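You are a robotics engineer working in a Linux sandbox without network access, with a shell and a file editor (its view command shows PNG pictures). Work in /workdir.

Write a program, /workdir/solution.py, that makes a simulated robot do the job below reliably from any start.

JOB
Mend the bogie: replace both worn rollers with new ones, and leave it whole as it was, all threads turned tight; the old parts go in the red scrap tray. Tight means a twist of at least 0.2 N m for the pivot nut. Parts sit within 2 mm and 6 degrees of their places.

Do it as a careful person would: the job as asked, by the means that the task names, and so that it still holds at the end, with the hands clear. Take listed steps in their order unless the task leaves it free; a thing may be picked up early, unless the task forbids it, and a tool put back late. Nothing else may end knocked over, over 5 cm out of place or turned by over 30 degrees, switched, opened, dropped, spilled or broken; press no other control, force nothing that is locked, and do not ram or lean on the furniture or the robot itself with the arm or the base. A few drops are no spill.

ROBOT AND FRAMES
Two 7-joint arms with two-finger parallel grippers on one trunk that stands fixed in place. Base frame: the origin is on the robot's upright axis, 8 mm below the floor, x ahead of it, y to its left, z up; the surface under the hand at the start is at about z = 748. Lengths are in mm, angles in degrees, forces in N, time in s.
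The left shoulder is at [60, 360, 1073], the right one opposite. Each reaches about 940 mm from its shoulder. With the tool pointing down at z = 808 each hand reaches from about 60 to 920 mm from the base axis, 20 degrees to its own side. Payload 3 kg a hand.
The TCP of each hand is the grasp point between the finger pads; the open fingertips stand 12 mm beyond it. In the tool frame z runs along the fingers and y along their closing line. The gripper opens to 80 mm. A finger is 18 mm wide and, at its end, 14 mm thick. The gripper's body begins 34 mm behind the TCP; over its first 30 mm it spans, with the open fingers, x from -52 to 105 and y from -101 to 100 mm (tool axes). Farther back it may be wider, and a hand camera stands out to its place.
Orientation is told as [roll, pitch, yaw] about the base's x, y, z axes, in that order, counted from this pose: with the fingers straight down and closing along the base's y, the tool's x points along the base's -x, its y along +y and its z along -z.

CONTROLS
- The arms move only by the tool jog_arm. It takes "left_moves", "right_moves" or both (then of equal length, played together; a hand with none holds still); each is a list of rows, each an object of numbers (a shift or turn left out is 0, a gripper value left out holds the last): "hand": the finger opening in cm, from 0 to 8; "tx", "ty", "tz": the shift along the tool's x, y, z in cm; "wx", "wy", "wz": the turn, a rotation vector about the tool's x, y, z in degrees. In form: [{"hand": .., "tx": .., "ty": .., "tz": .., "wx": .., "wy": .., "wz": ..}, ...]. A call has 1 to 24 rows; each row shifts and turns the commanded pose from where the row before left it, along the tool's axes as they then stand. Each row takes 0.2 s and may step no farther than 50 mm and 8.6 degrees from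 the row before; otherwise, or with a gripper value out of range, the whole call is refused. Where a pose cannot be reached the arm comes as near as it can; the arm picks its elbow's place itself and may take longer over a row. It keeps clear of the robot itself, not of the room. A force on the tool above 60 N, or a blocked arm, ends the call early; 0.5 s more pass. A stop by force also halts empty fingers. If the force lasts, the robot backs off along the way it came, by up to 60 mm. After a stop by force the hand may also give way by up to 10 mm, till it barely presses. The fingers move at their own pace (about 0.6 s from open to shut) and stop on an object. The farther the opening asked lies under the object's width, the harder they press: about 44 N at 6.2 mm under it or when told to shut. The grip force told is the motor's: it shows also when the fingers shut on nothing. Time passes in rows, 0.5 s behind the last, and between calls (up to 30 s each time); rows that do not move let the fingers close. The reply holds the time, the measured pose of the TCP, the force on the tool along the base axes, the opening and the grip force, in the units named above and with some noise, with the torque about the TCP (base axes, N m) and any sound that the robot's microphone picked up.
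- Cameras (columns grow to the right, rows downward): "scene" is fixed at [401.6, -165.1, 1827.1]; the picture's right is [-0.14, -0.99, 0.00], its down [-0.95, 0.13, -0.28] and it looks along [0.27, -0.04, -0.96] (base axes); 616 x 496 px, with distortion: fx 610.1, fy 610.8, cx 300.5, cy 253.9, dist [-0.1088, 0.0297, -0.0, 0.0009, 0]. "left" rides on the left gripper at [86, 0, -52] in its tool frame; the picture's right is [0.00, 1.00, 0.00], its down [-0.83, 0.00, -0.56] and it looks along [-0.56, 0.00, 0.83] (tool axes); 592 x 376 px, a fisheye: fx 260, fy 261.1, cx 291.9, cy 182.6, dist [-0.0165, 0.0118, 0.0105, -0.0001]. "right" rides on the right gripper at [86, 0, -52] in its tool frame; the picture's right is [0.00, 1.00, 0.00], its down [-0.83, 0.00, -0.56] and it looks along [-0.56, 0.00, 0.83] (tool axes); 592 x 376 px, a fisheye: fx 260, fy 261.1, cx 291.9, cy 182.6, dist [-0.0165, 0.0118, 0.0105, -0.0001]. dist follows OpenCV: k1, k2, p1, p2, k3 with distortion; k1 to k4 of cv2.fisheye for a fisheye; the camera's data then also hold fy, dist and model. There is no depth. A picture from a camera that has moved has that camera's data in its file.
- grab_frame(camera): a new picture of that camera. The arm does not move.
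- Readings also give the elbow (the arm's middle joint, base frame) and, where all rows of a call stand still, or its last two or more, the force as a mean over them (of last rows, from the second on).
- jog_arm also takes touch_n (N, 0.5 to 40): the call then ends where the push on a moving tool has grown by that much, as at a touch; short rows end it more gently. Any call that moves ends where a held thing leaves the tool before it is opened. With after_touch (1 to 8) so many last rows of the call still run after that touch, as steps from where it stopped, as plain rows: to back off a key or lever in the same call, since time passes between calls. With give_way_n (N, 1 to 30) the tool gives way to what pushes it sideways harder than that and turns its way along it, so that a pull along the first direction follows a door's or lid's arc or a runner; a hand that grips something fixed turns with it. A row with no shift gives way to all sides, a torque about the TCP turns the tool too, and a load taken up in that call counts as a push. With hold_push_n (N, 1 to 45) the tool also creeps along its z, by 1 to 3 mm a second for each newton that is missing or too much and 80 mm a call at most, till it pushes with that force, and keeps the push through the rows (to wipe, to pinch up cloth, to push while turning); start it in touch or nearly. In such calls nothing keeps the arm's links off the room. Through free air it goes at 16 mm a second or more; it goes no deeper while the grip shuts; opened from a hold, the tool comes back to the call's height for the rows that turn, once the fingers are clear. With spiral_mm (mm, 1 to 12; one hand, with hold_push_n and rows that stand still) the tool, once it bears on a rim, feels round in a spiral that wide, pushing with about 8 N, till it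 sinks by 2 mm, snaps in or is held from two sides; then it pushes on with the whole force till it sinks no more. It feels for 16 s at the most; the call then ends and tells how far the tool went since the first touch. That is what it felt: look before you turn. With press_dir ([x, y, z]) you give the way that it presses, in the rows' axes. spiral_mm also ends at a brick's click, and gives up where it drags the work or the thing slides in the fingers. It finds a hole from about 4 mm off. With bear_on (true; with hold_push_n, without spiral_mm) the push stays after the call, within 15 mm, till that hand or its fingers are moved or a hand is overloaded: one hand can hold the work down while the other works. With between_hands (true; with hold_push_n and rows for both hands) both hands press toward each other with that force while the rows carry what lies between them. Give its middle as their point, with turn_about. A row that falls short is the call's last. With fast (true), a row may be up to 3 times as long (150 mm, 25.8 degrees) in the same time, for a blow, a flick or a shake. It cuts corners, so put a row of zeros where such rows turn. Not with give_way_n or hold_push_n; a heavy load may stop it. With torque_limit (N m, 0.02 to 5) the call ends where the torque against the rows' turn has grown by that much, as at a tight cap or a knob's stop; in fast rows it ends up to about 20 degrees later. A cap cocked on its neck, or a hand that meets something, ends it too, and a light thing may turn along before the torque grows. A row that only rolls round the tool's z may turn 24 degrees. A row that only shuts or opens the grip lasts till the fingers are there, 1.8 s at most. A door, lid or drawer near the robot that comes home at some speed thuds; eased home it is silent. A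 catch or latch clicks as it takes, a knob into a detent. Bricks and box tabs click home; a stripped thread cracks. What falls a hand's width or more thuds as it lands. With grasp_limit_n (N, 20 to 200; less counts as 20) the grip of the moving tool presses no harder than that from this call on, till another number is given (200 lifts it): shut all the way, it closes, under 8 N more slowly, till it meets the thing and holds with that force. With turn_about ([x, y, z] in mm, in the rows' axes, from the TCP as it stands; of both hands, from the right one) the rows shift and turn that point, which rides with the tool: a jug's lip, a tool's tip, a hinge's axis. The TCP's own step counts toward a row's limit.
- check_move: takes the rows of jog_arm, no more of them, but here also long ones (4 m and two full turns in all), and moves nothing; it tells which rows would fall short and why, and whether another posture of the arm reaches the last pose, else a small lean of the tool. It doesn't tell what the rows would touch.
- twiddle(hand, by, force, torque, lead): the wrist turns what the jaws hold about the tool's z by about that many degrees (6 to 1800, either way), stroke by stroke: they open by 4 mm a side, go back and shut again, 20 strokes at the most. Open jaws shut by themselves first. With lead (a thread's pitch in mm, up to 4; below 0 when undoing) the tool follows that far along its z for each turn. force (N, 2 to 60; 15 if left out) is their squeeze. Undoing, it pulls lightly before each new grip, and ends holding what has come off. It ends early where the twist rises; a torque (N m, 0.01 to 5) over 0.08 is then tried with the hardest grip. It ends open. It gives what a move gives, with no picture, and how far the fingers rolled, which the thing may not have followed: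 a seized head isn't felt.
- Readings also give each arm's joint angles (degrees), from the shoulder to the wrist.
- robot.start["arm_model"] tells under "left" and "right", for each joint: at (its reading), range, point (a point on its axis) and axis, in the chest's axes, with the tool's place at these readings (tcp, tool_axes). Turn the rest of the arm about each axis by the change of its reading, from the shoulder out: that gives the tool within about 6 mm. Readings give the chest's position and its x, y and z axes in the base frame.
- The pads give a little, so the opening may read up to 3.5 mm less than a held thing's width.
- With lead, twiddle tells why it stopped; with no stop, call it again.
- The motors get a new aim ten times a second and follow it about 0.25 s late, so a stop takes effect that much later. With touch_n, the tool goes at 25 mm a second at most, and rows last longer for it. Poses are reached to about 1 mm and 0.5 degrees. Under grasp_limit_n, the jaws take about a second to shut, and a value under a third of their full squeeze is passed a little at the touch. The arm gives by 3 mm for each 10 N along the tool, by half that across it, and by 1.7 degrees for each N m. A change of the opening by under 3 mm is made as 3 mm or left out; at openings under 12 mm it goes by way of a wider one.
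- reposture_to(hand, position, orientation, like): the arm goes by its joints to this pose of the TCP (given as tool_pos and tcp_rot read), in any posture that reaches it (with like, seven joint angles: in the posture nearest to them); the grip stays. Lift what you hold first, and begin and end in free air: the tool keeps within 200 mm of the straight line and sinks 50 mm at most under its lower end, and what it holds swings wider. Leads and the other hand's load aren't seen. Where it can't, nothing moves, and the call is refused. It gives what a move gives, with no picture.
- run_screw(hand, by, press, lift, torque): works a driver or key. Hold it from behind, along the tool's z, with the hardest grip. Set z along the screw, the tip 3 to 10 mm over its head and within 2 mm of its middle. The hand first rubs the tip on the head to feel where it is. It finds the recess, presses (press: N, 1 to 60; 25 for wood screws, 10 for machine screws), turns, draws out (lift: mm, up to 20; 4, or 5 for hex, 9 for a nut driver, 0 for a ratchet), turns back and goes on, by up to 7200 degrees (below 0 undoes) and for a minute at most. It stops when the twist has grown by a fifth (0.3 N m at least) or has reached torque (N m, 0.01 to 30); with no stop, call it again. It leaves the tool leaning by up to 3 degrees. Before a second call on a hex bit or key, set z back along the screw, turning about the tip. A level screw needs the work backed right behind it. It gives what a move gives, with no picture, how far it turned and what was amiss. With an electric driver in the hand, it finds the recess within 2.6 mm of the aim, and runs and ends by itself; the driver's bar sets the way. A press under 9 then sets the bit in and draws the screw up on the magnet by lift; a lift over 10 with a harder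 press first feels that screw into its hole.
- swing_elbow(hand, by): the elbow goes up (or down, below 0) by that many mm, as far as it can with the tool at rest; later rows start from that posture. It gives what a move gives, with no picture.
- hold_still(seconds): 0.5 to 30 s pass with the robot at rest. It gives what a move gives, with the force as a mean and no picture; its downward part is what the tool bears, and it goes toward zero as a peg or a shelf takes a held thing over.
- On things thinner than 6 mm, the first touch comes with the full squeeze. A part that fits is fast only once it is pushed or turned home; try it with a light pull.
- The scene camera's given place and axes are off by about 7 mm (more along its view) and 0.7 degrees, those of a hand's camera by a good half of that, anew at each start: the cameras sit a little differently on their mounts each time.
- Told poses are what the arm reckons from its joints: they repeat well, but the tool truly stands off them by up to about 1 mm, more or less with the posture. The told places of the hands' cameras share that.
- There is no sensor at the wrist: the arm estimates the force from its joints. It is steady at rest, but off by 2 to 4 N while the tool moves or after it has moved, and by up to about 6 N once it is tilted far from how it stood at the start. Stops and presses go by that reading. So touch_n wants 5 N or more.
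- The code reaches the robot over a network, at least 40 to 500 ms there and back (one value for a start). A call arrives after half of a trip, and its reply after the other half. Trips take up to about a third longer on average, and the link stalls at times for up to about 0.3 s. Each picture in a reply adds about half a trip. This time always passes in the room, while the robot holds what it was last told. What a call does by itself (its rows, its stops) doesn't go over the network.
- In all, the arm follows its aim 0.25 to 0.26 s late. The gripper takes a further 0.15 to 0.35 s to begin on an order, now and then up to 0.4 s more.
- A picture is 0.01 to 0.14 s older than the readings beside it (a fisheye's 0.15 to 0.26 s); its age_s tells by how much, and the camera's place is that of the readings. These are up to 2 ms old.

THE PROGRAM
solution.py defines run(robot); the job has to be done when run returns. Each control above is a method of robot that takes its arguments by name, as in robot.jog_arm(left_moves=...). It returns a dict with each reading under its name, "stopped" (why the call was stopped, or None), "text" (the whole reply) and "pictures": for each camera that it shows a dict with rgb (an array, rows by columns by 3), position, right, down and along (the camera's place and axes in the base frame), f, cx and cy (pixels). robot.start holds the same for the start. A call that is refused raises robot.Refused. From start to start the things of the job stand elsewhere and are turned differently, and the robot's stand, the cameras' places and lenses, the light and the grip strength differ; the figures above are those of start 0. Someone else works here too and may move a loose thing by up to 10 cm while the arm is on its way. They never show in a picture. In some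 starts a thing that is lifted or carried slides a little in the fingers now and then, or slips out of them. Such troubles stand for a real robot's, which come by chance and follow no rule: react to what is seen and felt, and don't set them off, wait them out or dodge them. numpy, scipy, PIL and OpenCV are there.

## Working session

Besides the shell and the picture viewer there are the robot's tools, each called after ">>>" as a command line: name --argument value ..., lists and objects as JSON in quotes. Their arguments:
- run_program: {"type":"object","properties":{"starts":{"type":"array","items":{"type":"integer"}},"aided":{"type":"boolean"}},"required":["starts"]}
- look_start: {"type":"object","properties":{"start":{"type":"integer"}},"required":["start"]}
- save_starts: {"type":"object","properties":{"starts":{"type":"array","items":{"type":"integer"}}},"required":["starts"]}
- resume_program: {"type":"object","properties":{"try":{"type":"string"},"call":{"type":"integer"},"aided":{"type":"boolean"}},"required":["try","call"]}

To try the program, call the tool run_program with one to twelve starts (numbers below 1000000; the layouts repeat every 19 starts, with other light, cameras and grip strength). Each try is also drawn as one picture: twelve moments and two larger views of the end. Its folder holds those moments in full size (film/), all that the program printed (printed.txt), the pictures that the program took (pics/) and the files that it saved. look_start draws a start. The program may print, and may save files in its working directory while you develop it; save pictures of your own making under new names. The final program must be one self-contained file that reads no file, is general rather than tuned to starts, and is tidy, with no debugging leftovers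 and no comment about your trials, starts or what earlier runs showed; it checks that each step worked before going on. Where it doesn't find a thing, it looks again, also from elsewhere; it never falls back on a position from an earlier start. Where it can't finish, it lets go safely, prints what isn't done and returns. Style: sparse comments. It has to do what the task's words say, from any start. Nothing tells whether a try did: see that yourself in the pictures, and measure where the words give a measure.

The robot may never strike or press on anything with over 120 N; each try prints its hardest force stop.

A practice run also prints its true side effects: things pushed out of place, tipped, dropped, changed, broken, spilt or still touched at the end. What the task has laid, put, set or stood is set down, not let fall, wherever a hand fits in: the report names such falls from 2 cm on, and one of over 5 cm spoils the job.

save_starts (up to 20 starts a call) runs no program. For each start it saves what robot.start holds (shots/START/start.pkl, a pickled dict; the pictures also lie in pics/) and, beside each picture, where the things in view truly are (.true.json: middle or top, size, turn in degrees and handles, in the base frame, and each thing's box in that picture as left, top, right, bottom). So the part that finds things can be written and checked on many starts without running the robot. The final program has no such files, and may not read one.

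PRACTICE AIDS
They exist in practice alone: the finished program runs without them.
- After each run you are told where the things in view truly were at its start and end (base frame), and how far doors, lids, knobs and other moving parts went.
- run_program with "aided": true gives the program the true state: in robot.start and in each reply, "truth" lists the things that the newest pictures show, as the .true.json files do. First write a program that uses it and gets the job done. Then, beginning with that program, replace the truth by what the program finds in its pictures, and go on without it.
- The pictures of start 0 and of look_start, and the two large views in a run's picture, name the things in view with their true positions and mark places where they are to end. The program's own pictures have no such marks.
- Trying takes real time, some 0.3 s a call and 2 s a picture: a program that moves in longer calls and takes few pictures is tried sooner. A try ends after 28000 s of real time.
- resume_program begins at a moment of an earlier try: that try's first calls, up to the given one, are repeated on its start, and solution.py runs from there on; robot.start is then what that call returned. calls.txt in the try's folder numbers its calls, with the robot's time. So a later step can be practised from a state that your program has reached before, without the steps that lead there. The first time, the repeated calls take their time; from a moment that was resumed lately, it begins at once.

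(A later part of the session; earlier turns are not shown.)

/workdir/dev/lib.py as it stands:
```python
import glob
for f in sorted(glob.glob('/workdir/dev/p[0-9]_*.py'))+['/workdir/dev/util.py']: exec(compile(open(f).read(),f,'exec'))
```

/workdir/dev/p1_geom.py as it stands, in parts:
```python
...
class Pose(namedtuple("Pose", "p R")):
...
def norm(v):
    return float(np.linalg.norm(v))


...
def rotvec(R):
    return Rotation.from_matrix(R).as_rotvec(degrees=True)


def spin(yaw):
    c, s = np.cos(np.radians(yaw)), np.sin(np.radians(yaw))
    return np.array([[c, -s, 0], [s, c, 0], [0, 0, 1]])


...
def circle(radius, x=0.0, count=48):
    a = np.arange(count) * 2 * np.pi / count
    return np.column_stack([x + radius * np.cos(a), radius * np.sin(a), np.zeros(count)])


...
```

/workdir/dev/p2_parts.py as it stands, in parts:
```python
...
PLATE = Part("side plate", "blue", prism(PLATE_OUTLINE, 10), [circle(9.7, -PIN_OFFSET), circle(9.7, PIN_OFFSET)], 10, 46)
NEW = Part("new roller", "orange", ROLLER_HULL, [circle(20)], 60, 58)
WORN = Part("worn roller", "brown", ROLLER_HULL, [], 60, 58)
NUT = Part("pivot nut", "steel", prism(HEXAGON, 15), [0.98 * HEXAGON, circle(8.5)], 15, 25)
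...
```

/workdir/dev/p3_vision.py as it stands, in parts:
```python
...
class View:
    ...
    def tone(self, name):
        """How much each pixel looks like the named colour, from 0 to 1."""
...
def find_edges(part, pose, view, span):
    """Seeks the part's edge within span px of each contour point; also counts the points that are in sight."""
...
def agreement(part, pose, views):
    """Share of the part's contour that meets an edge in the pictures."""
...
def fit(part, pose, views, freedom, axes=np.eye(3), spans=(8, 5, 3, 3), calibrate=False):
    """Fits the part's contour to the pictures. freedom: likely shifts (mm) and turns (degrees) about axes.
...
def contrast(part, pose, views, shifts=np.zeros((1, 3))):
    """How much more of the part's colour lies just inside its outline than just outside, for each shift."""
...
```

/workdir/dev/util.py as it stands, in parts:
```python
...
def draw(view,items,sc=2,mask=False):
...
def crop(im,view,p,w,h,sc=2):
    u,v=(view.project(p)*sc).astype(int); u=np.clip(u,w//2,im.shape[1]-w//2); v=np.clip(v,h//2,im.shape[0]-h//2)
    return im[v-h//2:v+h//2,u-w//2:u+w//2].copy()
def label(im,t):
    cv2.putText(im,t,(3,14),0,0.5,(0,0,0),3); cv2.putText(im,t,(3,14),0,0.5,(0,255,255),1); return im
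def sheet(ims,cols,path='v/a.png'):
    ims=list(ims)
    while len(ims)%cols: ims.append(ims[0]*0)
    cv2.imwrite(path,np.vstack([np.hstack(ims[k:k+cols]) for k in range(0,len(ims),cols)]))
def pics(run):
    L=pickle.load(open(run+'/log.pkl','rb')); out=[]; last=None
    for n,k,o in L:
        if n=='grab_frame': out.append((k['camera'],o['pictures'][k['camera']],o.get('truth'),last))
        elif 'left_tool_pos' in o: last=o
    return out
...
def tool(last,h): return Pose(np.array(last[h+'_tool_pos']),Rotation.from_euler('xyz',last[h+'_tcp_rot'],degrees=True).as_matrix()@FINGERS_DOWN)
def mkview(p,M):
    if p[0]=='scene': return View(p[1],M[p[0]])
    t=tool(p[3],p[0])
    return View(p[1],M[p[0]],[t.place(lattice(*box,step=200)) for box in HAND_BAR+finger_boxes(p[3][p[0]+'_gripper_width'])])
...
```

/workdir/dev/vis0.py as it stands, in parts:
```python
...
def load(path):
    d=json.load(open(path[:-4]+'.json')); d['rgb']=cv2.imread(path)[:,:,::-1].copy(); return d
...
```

View /workdir/runs/011_start0/film.png

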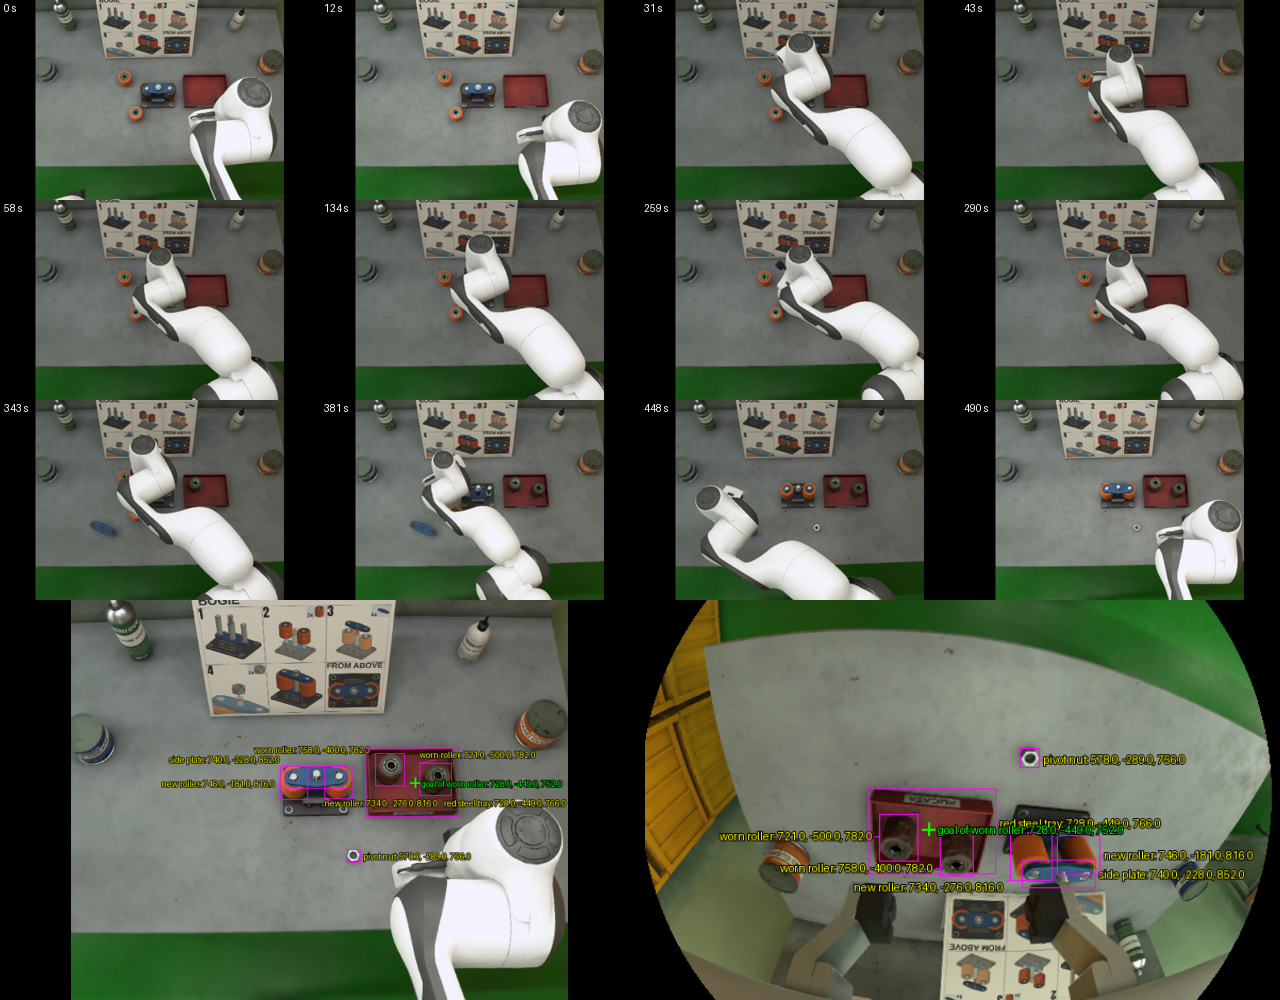

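```bash
cd /workdir; grep -vE '^[0-9]+ +jog_arm' runs/011_start1/trace.txt | cut -c1-200 | sed -n 1,135p
```

```text
>> survey 
3   pic#0 left side plate [756 94 842] y-85 t0; new roller [646 251 768] y-109 t0; new roller [800 271 768] y84 t0; pivot nut [756 94 854] y-85 t0; worn roller [752 142 806] y-85 t0; worn roller [761 
6   pic#1 right 
8   pic#2 right red steel tray [792 -124 756] y-85 t0; wheel leaflet [985 193 870] y-87 t0
11   pic#3 right 
16   pic#4 left 
18   pic#5 left 
20   pic#6 left 
22   pic#7 left 
24   pic#8 left 
-- measure_bogie [757.2 94.1 843.6] y94.9 l0.0 ag0.91 co0.72 ERR [1.2 0.1 1.6] dy-0.1 tilt0 mounts [-0.51 -0.64 6.44 -0.41 0.12 0.15] [4.85 3.23 -11.08 -0.22 0.31 -0.01] helper ag 0.88
-- recognise scrap tray True seated=False [794.2 -123.3 757.6] y94.7 l0.0 ag0.59 co0.69 ERR [2.2 0.7 1.6] dy-0.3 tilt0
-- sits_at new roller False [761.4 46.4 805.8] y94.8 l0.0 ag0.24 co0.21 ERR [-38.6 -224.6 37.8] dy0.0 tilt0
-- sits_at new roller False [753.2 141.0 808.8] y94.9 l0.0 ag0.12 co0.10 ERR [-46.8 -130.0 40.8] dy0.0 tilt0
-- recognise new roller True seated=False [647.9 249.4 769.6] y1.8 l0.0 ag0.66 co0.61 ERR [1.9 -1.6 1.6] dy0.0 tilt0
-- sits_at new roller False [761.4 46.4 805.8] y94.8 l0.0 ag0.24 co0.21 ERR [-38.6 -224.6 37.8] dy0.0 tilt0
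-- sits_at new roller False [753.2 141.0 808.8] y94.9 l0.0 ag0.12 co0.10 ERR [-46.8 -130.0 40.8] dy0.0 tilt0
-- recognise new roller True seated=False [805.2 268.5 769.6] y2.7 l0.0 ag0.54 co0.56 ERR [5.2 -2.5 1.6] dy0.0 tilt0
>> transfer pivot nut
>> pick pivot nut
>> unscrew 
31   pic#9 left 
-- see_nut gap 0.4 [757.2 94.1 856.5] y34.8 l0.0 ag0.92 co0.22 ERR [1.2 0.1 2.5] dy-0.2 tilt0
34   twiddle t117 l [756.9 94.4 870.9] [-1.2 0.6 95.5] w38.4 F[2 -1 -1] q[32 49 -15 76 14 55 110] {'by': -1800, 'force': 45, 'lead': -2}  rolled -900.0
41   pic#10 left pivot nut [756 94 859] y96 t0
-- see_nut gap 5.2 [757.2 94.1 861.3] y36.7 l0.0 ag0.90 co0.21 ERR [1.2 0.1 2.3] dy0.7 tilt0
44   twiddle t197 l [757.0 94.2 874.6] [-0.7 0.3 87.5] w38.4 F[1 -0 -0] q[31 49 -14 76 13 56 102] {'by': -1800, 'force': 45, 'lead': -2}  rolled -890.0
51   pic#11 left pivot nut [756 94 864] y-93 t0
-- see_nut gap 10.2 [757.2 94.1 866.3] y24.6 l0.0 ag0.90 co0.18 ERR [1.2 0.1 2.3] dy-2.4 tilt0
55   twiddle t236 l [756.9 92.9 882.7] [-0.2 0.1 94.9] w24.4 F[1 -1 -1] q[32 49 -16 74 14 58 109] {'by': -1800, 'force': 45, 'lead': -2} STOP it has come off its thread and is still held rolled -370.0
>> put 
61   pic#12 left pivot nut [618 -27 929] y121 t0
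-- check_grip held [-3.0 0.1 9.1] [0.0 178.7 -0.3] | [619.2 -28.9 930.1] y-60.0 l1.1 ag0.96 co-0.02 ERR [1.2 -1.9 1.1] dy-1.0 tilt0
63   pic#13 left pivot nut [614 -24 761] y121 t1
-- check_grip held [-2.0 -0.4 8.8] [0.0 178.9 -0.3] | [615.9 -25.7 762.7] y-60.1 l0.2 ag0.87 co-0.00 ERR [1.9 -1.7 1.7] dy-1.1 tilt1
69   pic#14 left pivot nut [618 -25 745] y121 t0
-- follow pivot nut True [618.5 -24.7 747.1] y-55.8 l0.0 ag0.76 co0.31 ERR [0.5 0.3 2.1] dy3.2 tilt0
>> transfer side plate
>> pick side plate
-- best_grip left [757.2 94.1 852.1] yaw -85 tilt 0
>> put 
79   pic#15 left side plate [717 394 927] y-27 t0; axle grease tin [832 633 779] y-63 t0; release spray can [1099 568 839] y-67 t0
-- check_grip held [-0.3 0.2 11.4] [-179.8 3.6 -2.0] | [717.7 394.1 928.5] y152.0 l1.0 ag0.74 co0.86 ERR [0.7 0.1 1.5] dy-1.0 tilt0
81   pic#16 left side plate [716 394 758] y-29 t1
-- check_grip held [0.2 0.3 10.8] [-179.9 4.6 -1.3] | [717.3 394.9 760.9] y150.6 l0.5 ag0.80 co0.84 ERR [1.3 0.9 2.9] dy-0.4 tilt1
87   pic#17 left side plate [716 393 743] y-30 t0
-- follow side plate True [717.8 393.7 744.6] y149.8 l0.0 ag0.93 co0.82 ERR [1.8 0.7 1.6] dy-0.2 tilt0
>> transfer worn roller
>> pick worn roller
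-- best_grip right [761.3 46.3 825.6] yaw 60 tilt 25
>> put 
98   pic#18 right worn roller [798 -176 921] y-70 t0; hand cleaner tin [951 -430 779] y-106 t0; bearing retainer bottle [1157 -270 819] y-101 t0
-- check_grip held [6.6 -0.6 17.3] [-45.4 -145.4 11.5] | [799.0 -174.2 921.5] y109.4 l3.9 ag0.81 co0.89 ERR [1.0 1.8 0.5] dy0.0 tilt0
-- follow scrap tray True [792.5 -122.7 757.6] y95.1 l0.0 ag0.86 co0.93 ERR [0.5 1.3 1.6] dy0.1 tilt0
100   pic#19 right worn roller [800 -167 772] y-69 t0
-- check_grip held [-0.3 -0.9 26.6] [-45.4 -145.5 11.2] | [801.8 -165.6 784.8] y109.7 l0.3 ag0.47 co0.49 ERR [1.8 1.4 12.8] dy0.0 tilt0
!! TROUBLE in put : the right arm falls short
>> recover 
>> put 
108   pic#20 right worn roller [796 -174 904] y-114 t1
-- check_grip held [6.3 -1.0 35.2] [-46.5 -148.9 10.1] | [796.8 -175.2 906.2] y65.2 l3.9 ag0.85 co0.84 ERR [0.8 -1.2 2.2] dy0.0 tilt1
-- follow scrap tray True [791.3 -124.0 757.6] y94.9 l0.0 ag0.93 co0.94 ERR [-0.7 -0.0 1.6] dy-0.1 tilt0
110   pic#21 right worn roller [796 -174 785] y-114 t4
-- check_grip held [5.6 -1.1 36.3] [-46.5 -148.8 10.4] | [797.6 -174.6 786.6] y65.0 l0.4 ag0.66 co0.81 ERR [1.6 -0.6 1.6] dy0.0 tilt4
116   pic#22 right worn roller [795 -173 772] y-114 t0
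-- follow worn roller True [798.2 -171.8 773.6] y66.2 l0.0 ag0.76 co0.68 ERR [3.2 1.2 1.6] dy0.0 tilt0
>> transfer worn roller
>> pick worn roller
-- best_grip left [753.1 141.9 825.6] yaw -60 tilt 25
>> put 
127   pic#23 left worn roller [786 -72 920] y-85 t0
-- check_grip held [7.2 0.1 15.0] [-167.3 -37.2 35.7] | [786.2 -71.5 922.8] y94.9 l0.8 ag0.73 co0.79 ERR [0.2 0.5 2.8] dy0.0 tilt0
-- follow scrap tray True [793.1 -123.8 757.6] y95.1 l0.0 ag0.96 co0.90 ERR [1.1 0.2 1.6] dy0.1 tilt0
129   pic#24 left worn roller [786 -73 786] y-85 t1
-- check_grip held [8.1 0.0 14.6] [-167.5 -37.2 35.3] | [786.5 -71.5 788.8] y94.5 l0.4 ag0.68 co0.73 ERR [0.5 1.5 2.8] dy0.0 tilt1
135   pic#25 left worn roller [788 -74 772] y-85 t0
-- sits_at worn roller False [753.1 141.9 807.6] y94.9 l0.0 ag0.00 co0.00 ERR [-34.9 215.9 35.6] dy0.0 tilt0
-- recognise worn roller False seated=False [787.8 -72.9 773.6] y94.9 l0.0 ag0.31 co0.48 ERR [-0.2 1.1 1.6] dy0.0 tilt0
!! TROUBLE in follow : the worn roller is no longer where it was
>> recover 
>> find worn roller
140   pic#26 left 
-- sits_at worn roller False [753.1 141.9 807.6] y94.9 l0.0 ag0.00 co0.00 ERR [-34.9 215.9 35.6] dy0.0 tilt0
-- recognise worn roller True seated=False [791.1 -75.5 773.6] y-4.2 l0.0 ag0.89 co0.66 ERR [3.1 -1.5 1.6] dy0.0 tilt0
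>> transfer new roller
>> pick new roller
-- best_grip left [647.9 249.4 787.6] yaw -30 tilt 0
142   pic#27 left 
-- follow new roller True [646.4 250.8 769.6] y4.4 l0.0 ag0.72 co0.75 ERR [0.4 -0.2 1.6] dy0.0 tilt0
144   pic#28 left 
-- follow new roller True [646.8 251.1 769.6] y7.3 l0.0 ag0.74 co0.72 ERR [0.8 0.1 1.6] dy0.0 tilt0
147   pic#29 left 
-- sits_at new roller False [761.3 46.3 807.6] y94.9 l0.0 ag0.00 co0.00 ERR [-38.7 -224.7 39.6] dy0.0 tilt0
-- sits_at new roller False [753.1 141.9 807.6] y94.9 l0.0 ag0.00 co0.00 ERR [-46.9 -129.1 39.6] dy0.0 tilt0
-- recognise new roller True seated=False [646.6 251.3 769.6] y0.1 l0.0 ag0.54 co0.65 ERR [0.6 0.3 1.6] dy0.0 tilt0
-- follow new roller True [646.6 251.3 769.6] y0.1 l0.0 ag0.54 co0.65 ERR [0.6 0.3 1.6] dy0.0 tilt0
>> put 
152   pic#30 left new roller [753 142 919] y-14 t0
-- check_grip held [1.0 -0.3 17.6] [38.4 174.0 0.4] | [753.6 141.5 921.4] y94.7 l1.7 ag0.82 co0.64 ERR [0.6 -0.5 2.4] dy0.0 tilt0
154   pic#31 left new roller [752 143 891] y-14 t1
-- check_grip held [1.1 -0.3 17.7] [38.4 174.1 0.2] | [753.2 142.0 893.6] y95.2 l0.1 ag0.79 co0.64 ERR [1.2 -1.0 2.6] dy0.0 tilt1
161   pic#32 left new roller [752 142 806] y-15 t0
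-- sits_at new roller False [752.6 141.8 806.9] y94.9 l0.0 ag0.49 co0.55 ERR [0.6 -0.2 0.9] dy0.0 tilt0
>> find new roller
164   pic#33 left 
-- sits_at new roller False [761.6 46.3 810.1] y94.9 l0.0 ag0.08 co0.01 ERR [9.6 -95.7 4.1] dy0.0 tilt0
-- sits_at new roller True [752.0 142.1 808.5] y94.9 l0.0 ag0.79 co0.79 ERR [-0.0 0.1 2.5] dy0.0 tilt0
-- recognise new roller True seated=True [753.1 141.9 807.6] y94.9 l0.0 ag0.74 co0.79 ERR [1.1 -0.1 1.6] dy0.0 tilt0
>> transfer new roller
>> pick new roller
-- best_grip left [805.2 268.5 787.6] yaw 15 tilt 0
166   pic#34 left 
-- follow new roller True [801.0 270.3 769.6] y5.1 l0.0 ag0.99 co0.84 ERR [1.0 -0.7 1.6] dy0.0 tilt0
168   pic#35 left 
-- follow new roller True [801.2 271.0 769.6] y7.9 l0.0 ag0.76 co0.73 ERR [1.2 0.0 1.6] dy0.0 tilt0
171   pic#36 left 
-- sits_at new roller False [761.3 46.3 807.6] y94.9 l0.0 ag0.00 co0.00 ERR [9.3 -95.7 1.6] dy0.0 tilt0
-- recognise new roller True seated=False [800.6 271.0 769.6] y-1.2 l0.0 ag0.53 co0.69 ERR [0.6 0.0 1.6] dy0.0 tilt0
-- follow new roller True [800.6 271.0 769.6] y-1.2 l0.0 ag0.53 co0.69 ERR [0.6 0.0 1.6] dy0.0 tilt0
>> put 
176   pic#37 left new roller [761 46 920] y0 t0
-- check_grip held [2.6 -0.2 16.2] [-33.2 176.1 0.0] | [760.7 47.5 923.3] y-85.4 l0.9 ag0.88 co0.61 ERR [-0.3 1.5 3.3] dy0.0 tilt0
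178   pic#38 left new roller [762 45 890] y0 t1
-- check_grip held [2.6 -0.2 16.2] [-33.2 176.1 0.1] | [761.6 46.0 893.3] y-84.8 l0.4 ag0.88 co0.60 ERR [-0.4 1.0 3.3] dy0.0 tilt1
185   pic#39 left new roller [761 46 806] y0 t0
-- sits_at new roller True [761.0 46.1 809.3] y-85.7 l0.0 ag0.69 co0.72 ERR [0.0 0.1 3.3] dy0.0 tilt0
>> transfer side plate
>> pick side plate
-- best_grip left [717.8 393.7 753.1] yaw -30 tilt 0
188   pic#40 left 
-- follow side plate True [718.2 393.2 744.6] y149.6 l0.0 ag0.98 co0.81 ERR [2.2 0.2 1.6] dy-0.4 tilt0
190   pic#41 left 
-- follow side plate True [717.5 393.8 744.6] y149.7 l0.0 ag0.83 co0.83 ERR [1.5 0.8 1.6] dy-0.3 tilt0
193   pic#42 left 
-- follow side plate True [717.2 393.8 744.6] y149.7 l0.0 ag0.62 co0.87 ERR [1.2 0.8 1.6] dy-0.3 tilt0
```

```bash
cd /workdir; cat > dev/t.py <<'E'
from lib import *
run='runs/011_start0'; ps=pics(run); M=pickle.load(open(run+'/state.pkl','rb'))['mounts']
ims=[]
for k,part in ((12,NUT),(13,NUT),(43,NUT),(44,NUT),(39,PLATE),(40,PLATE)):
    v=mkview(ps[k],M); t=[t for t in ps[k][2] if t['name']==part.name][0]
    pose=Pose(np.array(t['centre']),spin(t['yaw']))
    print(k,agreement(part,pose,[v]),contrast(part,pose,[v]))
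    im=draw(v,[(part,pose)],1 if part is PLATE else 2)
    ims.append(label(im if part is PLATE else crop(im,v,pose.p,592,376),str(k)))
sheet(ims,2)
E
python3 dev/t.py
```

```text
12 0.8629032258064516 [0.04]
13 0.6585365853658537 [-0.2]
43 0.7658536585365854 [0.27]
44 0.7121951219512195 [-0.17]
39 0.2887323943661972 [0.61]
40 0.2676056338028169 [0.65]
```

View /workdir/v/a.png

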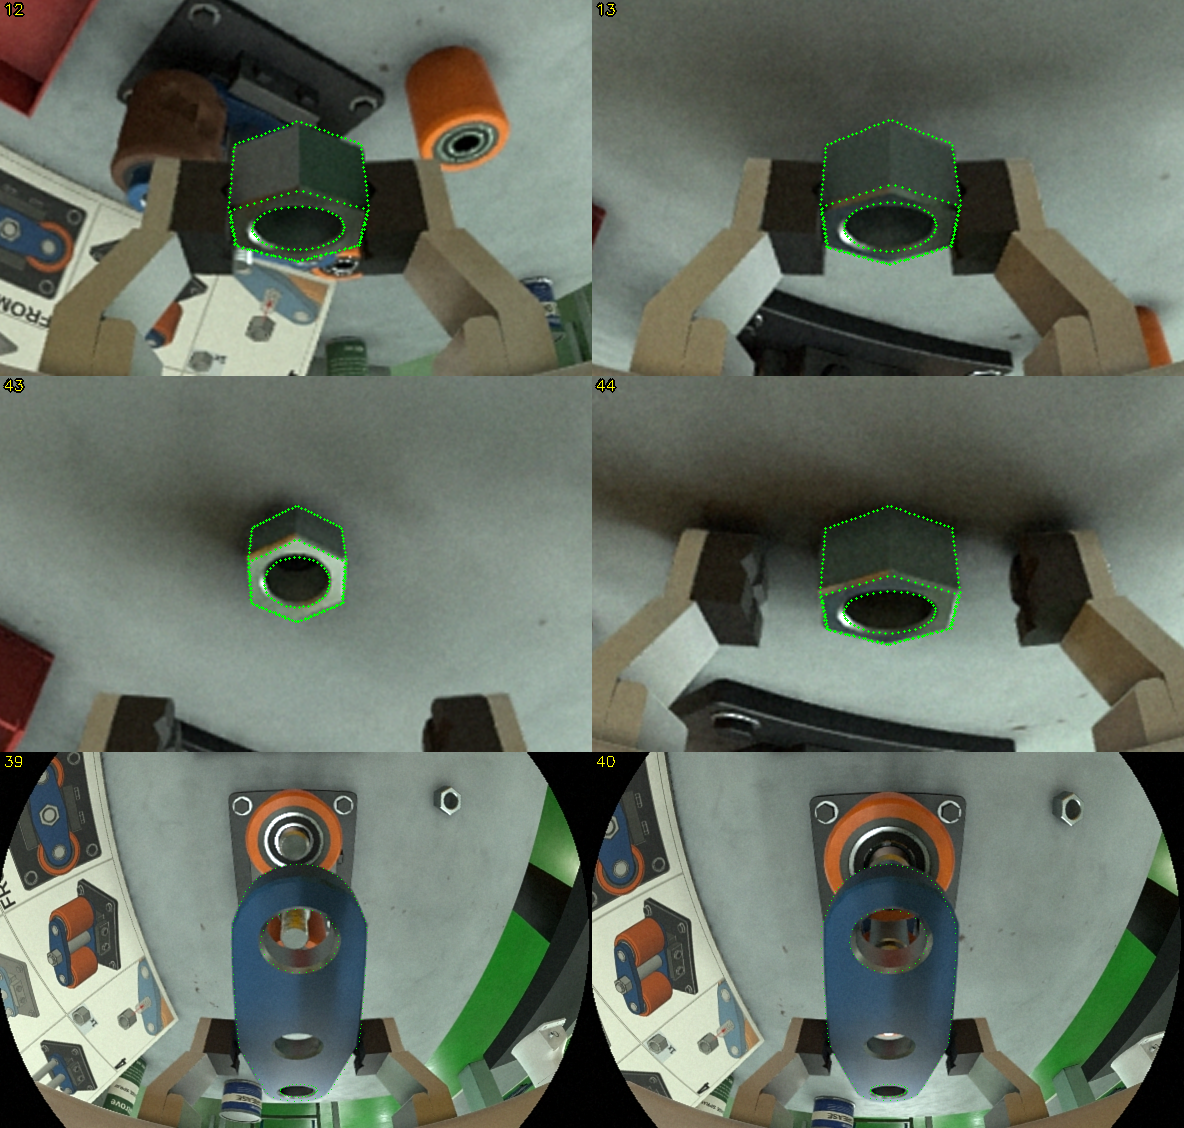

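```bash
cd /workdir; sed -n '/^88  /,/^117  /p' runs/011_start1/trace.txt | cut -c1-200;  cat > dev/t.py <<'E'
from lib import *
run='runs/011_start0'; ps=pics(run); M=pickle.load(open(run+'/state.pkl','rb'))['mounts']
ims=[]
for k,part in ((39,PLATE),(15,PLATE)):
    v=mkview(ps[k],M); t=[t for t in ps[k][2] if t['name']==part.name][0]
    ims.append(np.clip(v.rgb[:,:,::-1]*1.2,0,255).astype(np.uint8))
    ims.append(np.dstack([v.tone('blue')*255]*3).astype(np.uint8))
run='runs/011_start1'; ps=pics(run); M=pickle.load(open(run+'/state.pkl','rb'))['mounts']
for k,part in ((18,WORN),(19,WORN),(25,WORN),(29,NEW)):
    v=mkview(ps[k],M); t=[t for t in ps[k][2] if t['name']==part.name]
    ims.append(label(draw(v,[(part,Pose(np.array(q['centre']),np.eye(3))) for q in t],1),str(k)))
sheet(ims,2)
E
python3 dev/t.py
```

```text
88   jog_arm t280 l [717.3 393.5 939.5] [0.0 0.8 -32.8] w71.2 F[-0 0 0] q[-4 27 2 100 -2 53 -35]  
89   jog_arm t282 l [479.6 401.0 1078.9] [0.1 -0.2 0.1] w71.2 F[-0 1 -1] q[-5 -22 -0 141 -0 61 -5]  
90   jog_arm t286 r [761.7 46.0 939.2] [-0.3 -24.9 59.8] w80.0 F[-1 -0 -1] q[13 48 21 76 -3 36 -33]  
91   jog_arm t289 r [761.5 46.3 880.1] [0.2 -25.2 60.1] w80.0 F[-2 1 -0] q[14 54 21 76 -3 32 -35]  
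92   jog_arm t290 r [761.0 46.2 867.7] [0.2 -25.2 60.1] w80.0 F[-0 -1 -0] q[14 55 21 76 -3 31 -35]  
93   jog_arm t293 r [760.6 46.9 825.2] [-0.3 -24.9 60.3] w80.0 F[-3 -1 -1] q[15 59 20 74 -4 28 -35] {'touch_n': 7} 
94   jog_arm t295 r [760.4 46.8 825.2] [0.0 -24.6 60.2] w57.1 F[-2 -1 -1] q[15 59 20 74 -4 29 -35]  
95   jog_arm t299 r [761.6 47.5 929.6] [0.0 -24.6 60.2] w57.1 F[-2 -1 -4] q[14 49 21 76 -3 37 -34]  
96   jog_arm t300 r [760.5 47.5 940.0] [0.0 -24.6 60.2] w57.1 F[-0 -0 -3] q[13 48 21 76 -3 37 -33]  
>> put 
97   jog_arm t302 r [798.0 -175.2 939.9] [-0.2 -24.7 74.8] w57.1 F[-1 0 -5] q[-12 45 30 83 3 46 -68]  
98   pic#18 right worn roller [798 -176 921] y-70 t0; hand cleaner tin [951 -430 779] y-106 t0; bearing retainer bottle [1157 -270 819] y-101 t0
-- check_grip held [6.6 -0.6 17.3] [-45.4 -145.4 11.5] | [799.0 -174.2 921.5] y109.4 l3.9 ag0.81 co0.89 ERR [1.0 1.8 0.5] dy0.0 tilt0
-- follow scrap tray True [792.5 -122.7 757.6] y95.1 l0.0 ag0.86 co0.93 ERR [0.5 1.3 1.6] dy0.1 tilt0
99   jog_arm t304 r [797.6 -178.0 808.0] [-0.1 -28.6 75.2] w56.5 F[-2 1 3] q[-13 58 30 82 3 35 -76]  
100   pic#19 right worn roller [800 -167 772] y-69 t0
-- check_grip held [-0.3 -0.9 26.6] [-45.4 -145.5 11.2] | [801.8 -165.6 784.8] y109.7 l0.3 ag0.47 co0.49 ERR [1.8 1.4 12.8] dy0.0 tilt0
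101   jog_arm t306 r [795.5 -186.8 807.9] [-0.1 -28.5 75.3] w56.5 F[0 1 9] q[-14 58 30 83 3 34 -76]  
102   jog_arm t307 r [795.2 -187.5 807.8] [-0.1 -28.6 75.2] w56.5 F[-2 1 15] q[-14 58 30 83 3 34 -76]  
103   jog_arm t308 r [795.1 -187.7 807.8] [-0.1 -28.7 75.2] w56.5 F[-0 2 19] q[-14 58 31 83 4 34 -77]  
!! TROUBLE in put : the right arm falls short
>> recover 
104   jog_arm t309 l [479.1 401.1 1079.3] [0.1 -0.1 0.0] w71.2 F[-0 0 0] q[-5 -22 -0 141 -0 62 -5]  
105   jog_arm t311 r [794.4 -186.8 926.6] [1.1 -28.2 74.7] w56.5 F[-2 -1 -4] q[-16 46 33 85 5 45 -72]  
106   jog_arm t312 r [794.7 -187.7 939.7] [-0.1 -28.5 75.2] w56.5 F[-2 -1 -5] q[-17 45 33 86 5 44 -72]  
>> put 
107   jog_arm t314 r [786.6 -180.4 940.1] [0.5 -28.7 30.3] w56.5 F[-1 -2 -2] q[1 34 14 101 6 19 -25]  
108   pic#20 right worn roller [796 -174 904] y-114 t1
-- check_grip held [6.3 -1.0 35.2] [-46.5 -148.9 10.1] | [796.8 -175.2 906.2] y65.2 l3.9 ag0.85 co0.84 ERR [0.8 -1.2 2.2] dy0.0 tilt1
-- follow scrap tray True [791.3 -124.0 757.6] y94.9 l0.0 ag0.93 co0.94 ERR [-0.7 -0.0 1.6] dy-0.1 tilt0
109   jog_arm t316 r [788.4 -178.7 822.0] [0.1 -24.6 30.2] w56.5 F[-2 -2 -3] q[5 47 10 95 3 15 -23]  
110   pic#21 right worn roller [796 -174 785] y-114 t4
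-- check_grip held [5.6 -1.1 36.3] [-46.5 -148.8 10.4] | [797.6 -174.6 786.6] y65.0 l0.4 ag0.66 co0.81 ERR [1.6 -0.6 1.6] dy0.0 tilt4
111   jog_arm t317 r [787.8 -178.7 816.5] [-0.4 -25.1 30.9] w56.5 F[-1 -2 -5] q[5 48 10 96 3 13 -24]  
112   jog_arm t318 r [787.7 -179.1 809.2] [-0.4 -24.9 30.4] w56.5 F[-1 -1 -3] q[5 49 10 95 3 13 -23] {'touch_n': 7} STOP stopped in row 4 (right hand): the force on the tool changed by as much as was 
113   jog_arm t320 r [787.7 -178.1 810.3] [0.2 -24.9 30.1] w80.0 F[-1 -2 -0] q[4 49 10 95 3 13 -23]  
114   jog_arm t321 r [787.8 -178.1 834.2] [0.2 -24.9 30.1] w80.0 F[-2 0 -1] q[4 46 11 96 3 15 -23]  
115   jog_arm t322 r [787.8 -178.3 875.2] [0.2 -24.9 30.2] w80.0 F[-1 -2 -1] q[4 41 11 97 4 18 -22]  
116   pic#22 right worn roller [795 -173 772] y-114 t0
-- follow worn roller True [798.2 -171.8 773.6] y66.2 l0.0 ag0.76 co0.68 ERR [3.2 1.2 1.6] dy0.0 tilt0
>> transfer worn roller
>> pick worn roller
-- best_grip left [753.1 141.9 825.6] yaw -60 tilt 25
117   jog_arm t324 r [787.2 -178.2 940.0] [0.1 -24.9 30.1] w80.0 F[-2 -1 -0] q[4 34 11 98 4 24 -22]  
```

View /workdir/v/a.png

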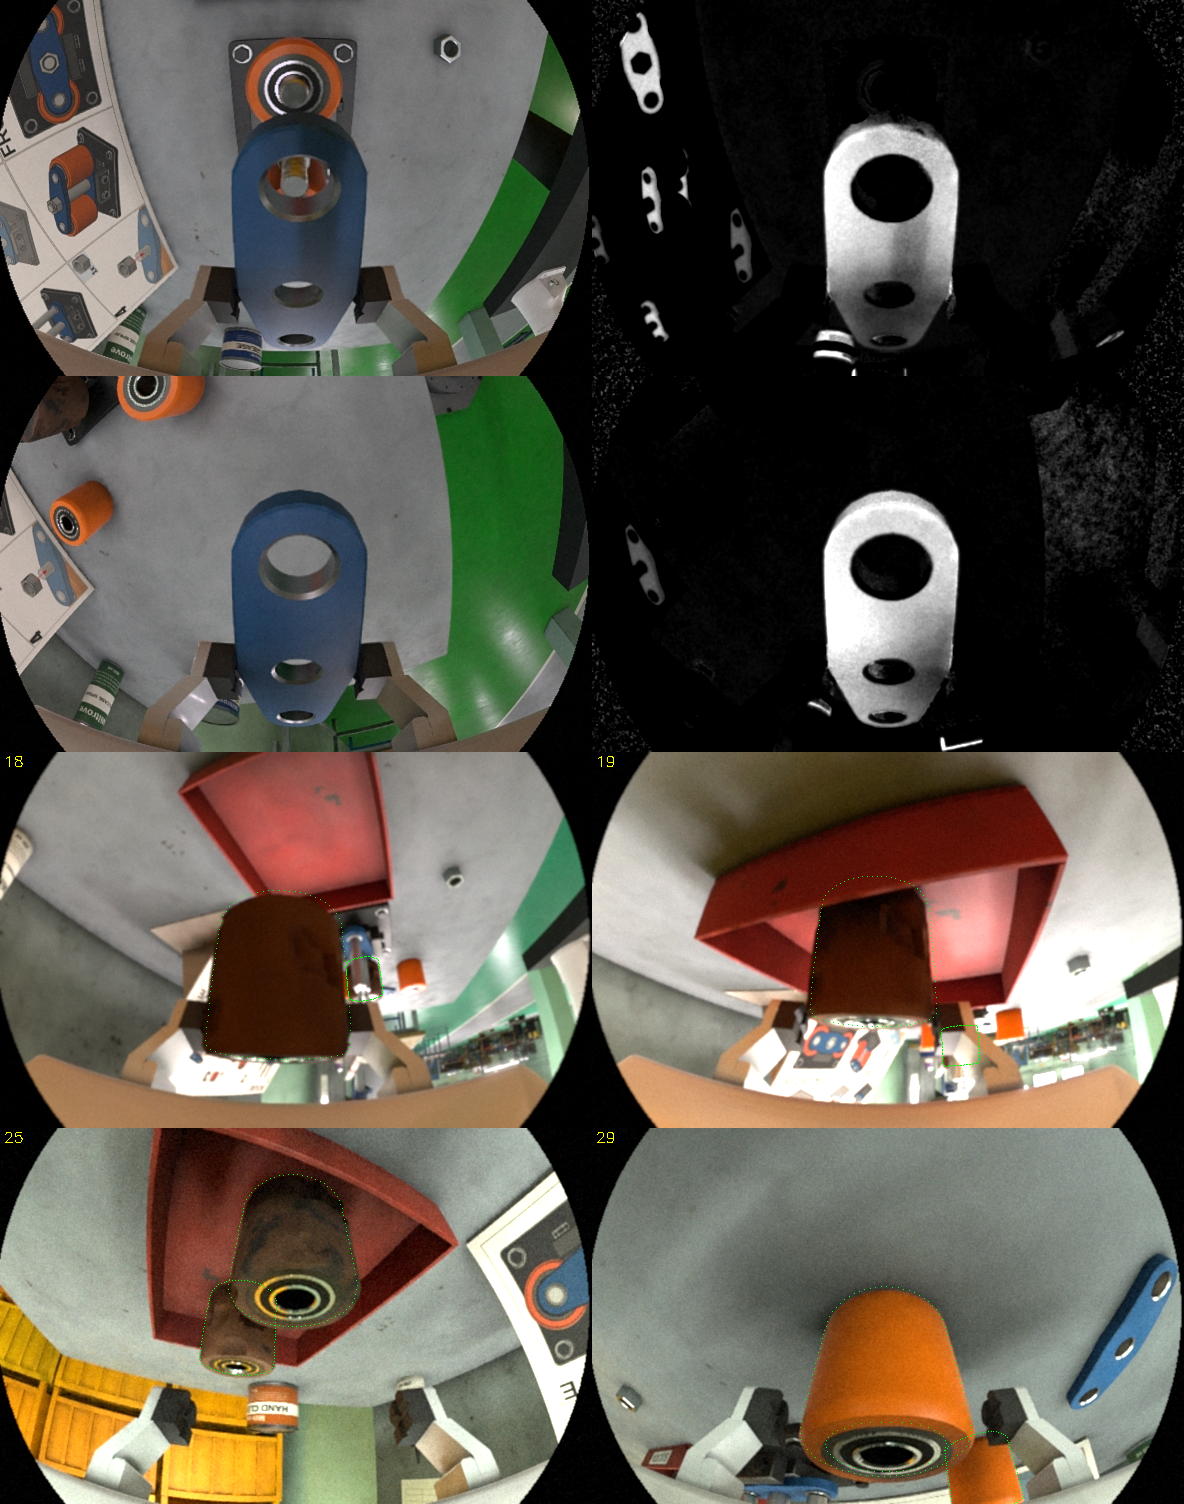

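```bash
cd /workdir; cat > dev/t.py <<'E'
from lib import *
ims=[]
for run,k,part in (('011_start0',39,PLATE),('011_start0',15,PLATE),('011_start1',29,NEW),('011_start1',25,WORN),('011_start1',32,NEW),('011_start0',35,NEW)):
    run='runs/'+run; ps=pics(run); M=pickle.load(open(run+'/state.pkl','rb'))['mounts']
    v=mkview(ps[k],M); tl=tool(ps[k][3],ps[k][0]); t=min([t for t in ps[k][2] if t['name']==part.name],key=lambda t:norm(tl.p-t['centre']))
    pose=Pose(np.array(t['centre']),spin(t['yaw']))
    p2=fit(part,pose,[v],[2,2,2,1,1,2],spans=(10,6,4,3))
    print(k,agreement(part,pose,[v]),agreement(part,p2,[v]),p2.p-pose.p,rotvec(p2.R@pose.R.T))
    im=draw(v,[(part,p2)],2)
    P,n,e,c=find_edges(part,p2,v,6)
    for u in (e+0.5)*2-0.5: cv2.circle(im,tuple(int(round(x)) for x in u),1,(0,0,255),-1)
    ims.append(label(crop(im,v,pose.p+(pose.R[:,0]*0 if part is not PLATE else tl.R[:,0]*22),440,560),str(k)))
sheet(ims,3)
E
python3 dev/t.py
```

```text
39 0.2887323943661972 0.4084507042253521 [0.65 0.4  0.21] [-0.09 -0.07 -0.63]
15 0.4788732394366197 0.8802816901408451 [-0.3  -0.05  0.89] [ 0.3   0.12 -0.56]
29 0.3611111111111111 0.7916666666666666 [-0.07  0.54  2.62] [-0.36 -1.11 -0.09]
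25 0.2 0.67 [0.57 1.01 2.8 ] [-0.35 -0.24 -0.03]
32 0.4305555555555556 0.5625 [ 0.46 -0.41  0.96] [ 1.21 -0.19 -0.01]
35 0.5347222222222222 0.6111111111111112 [-0.21  0.53 -0.83] [ 1.47 -0.52  0.12]
```

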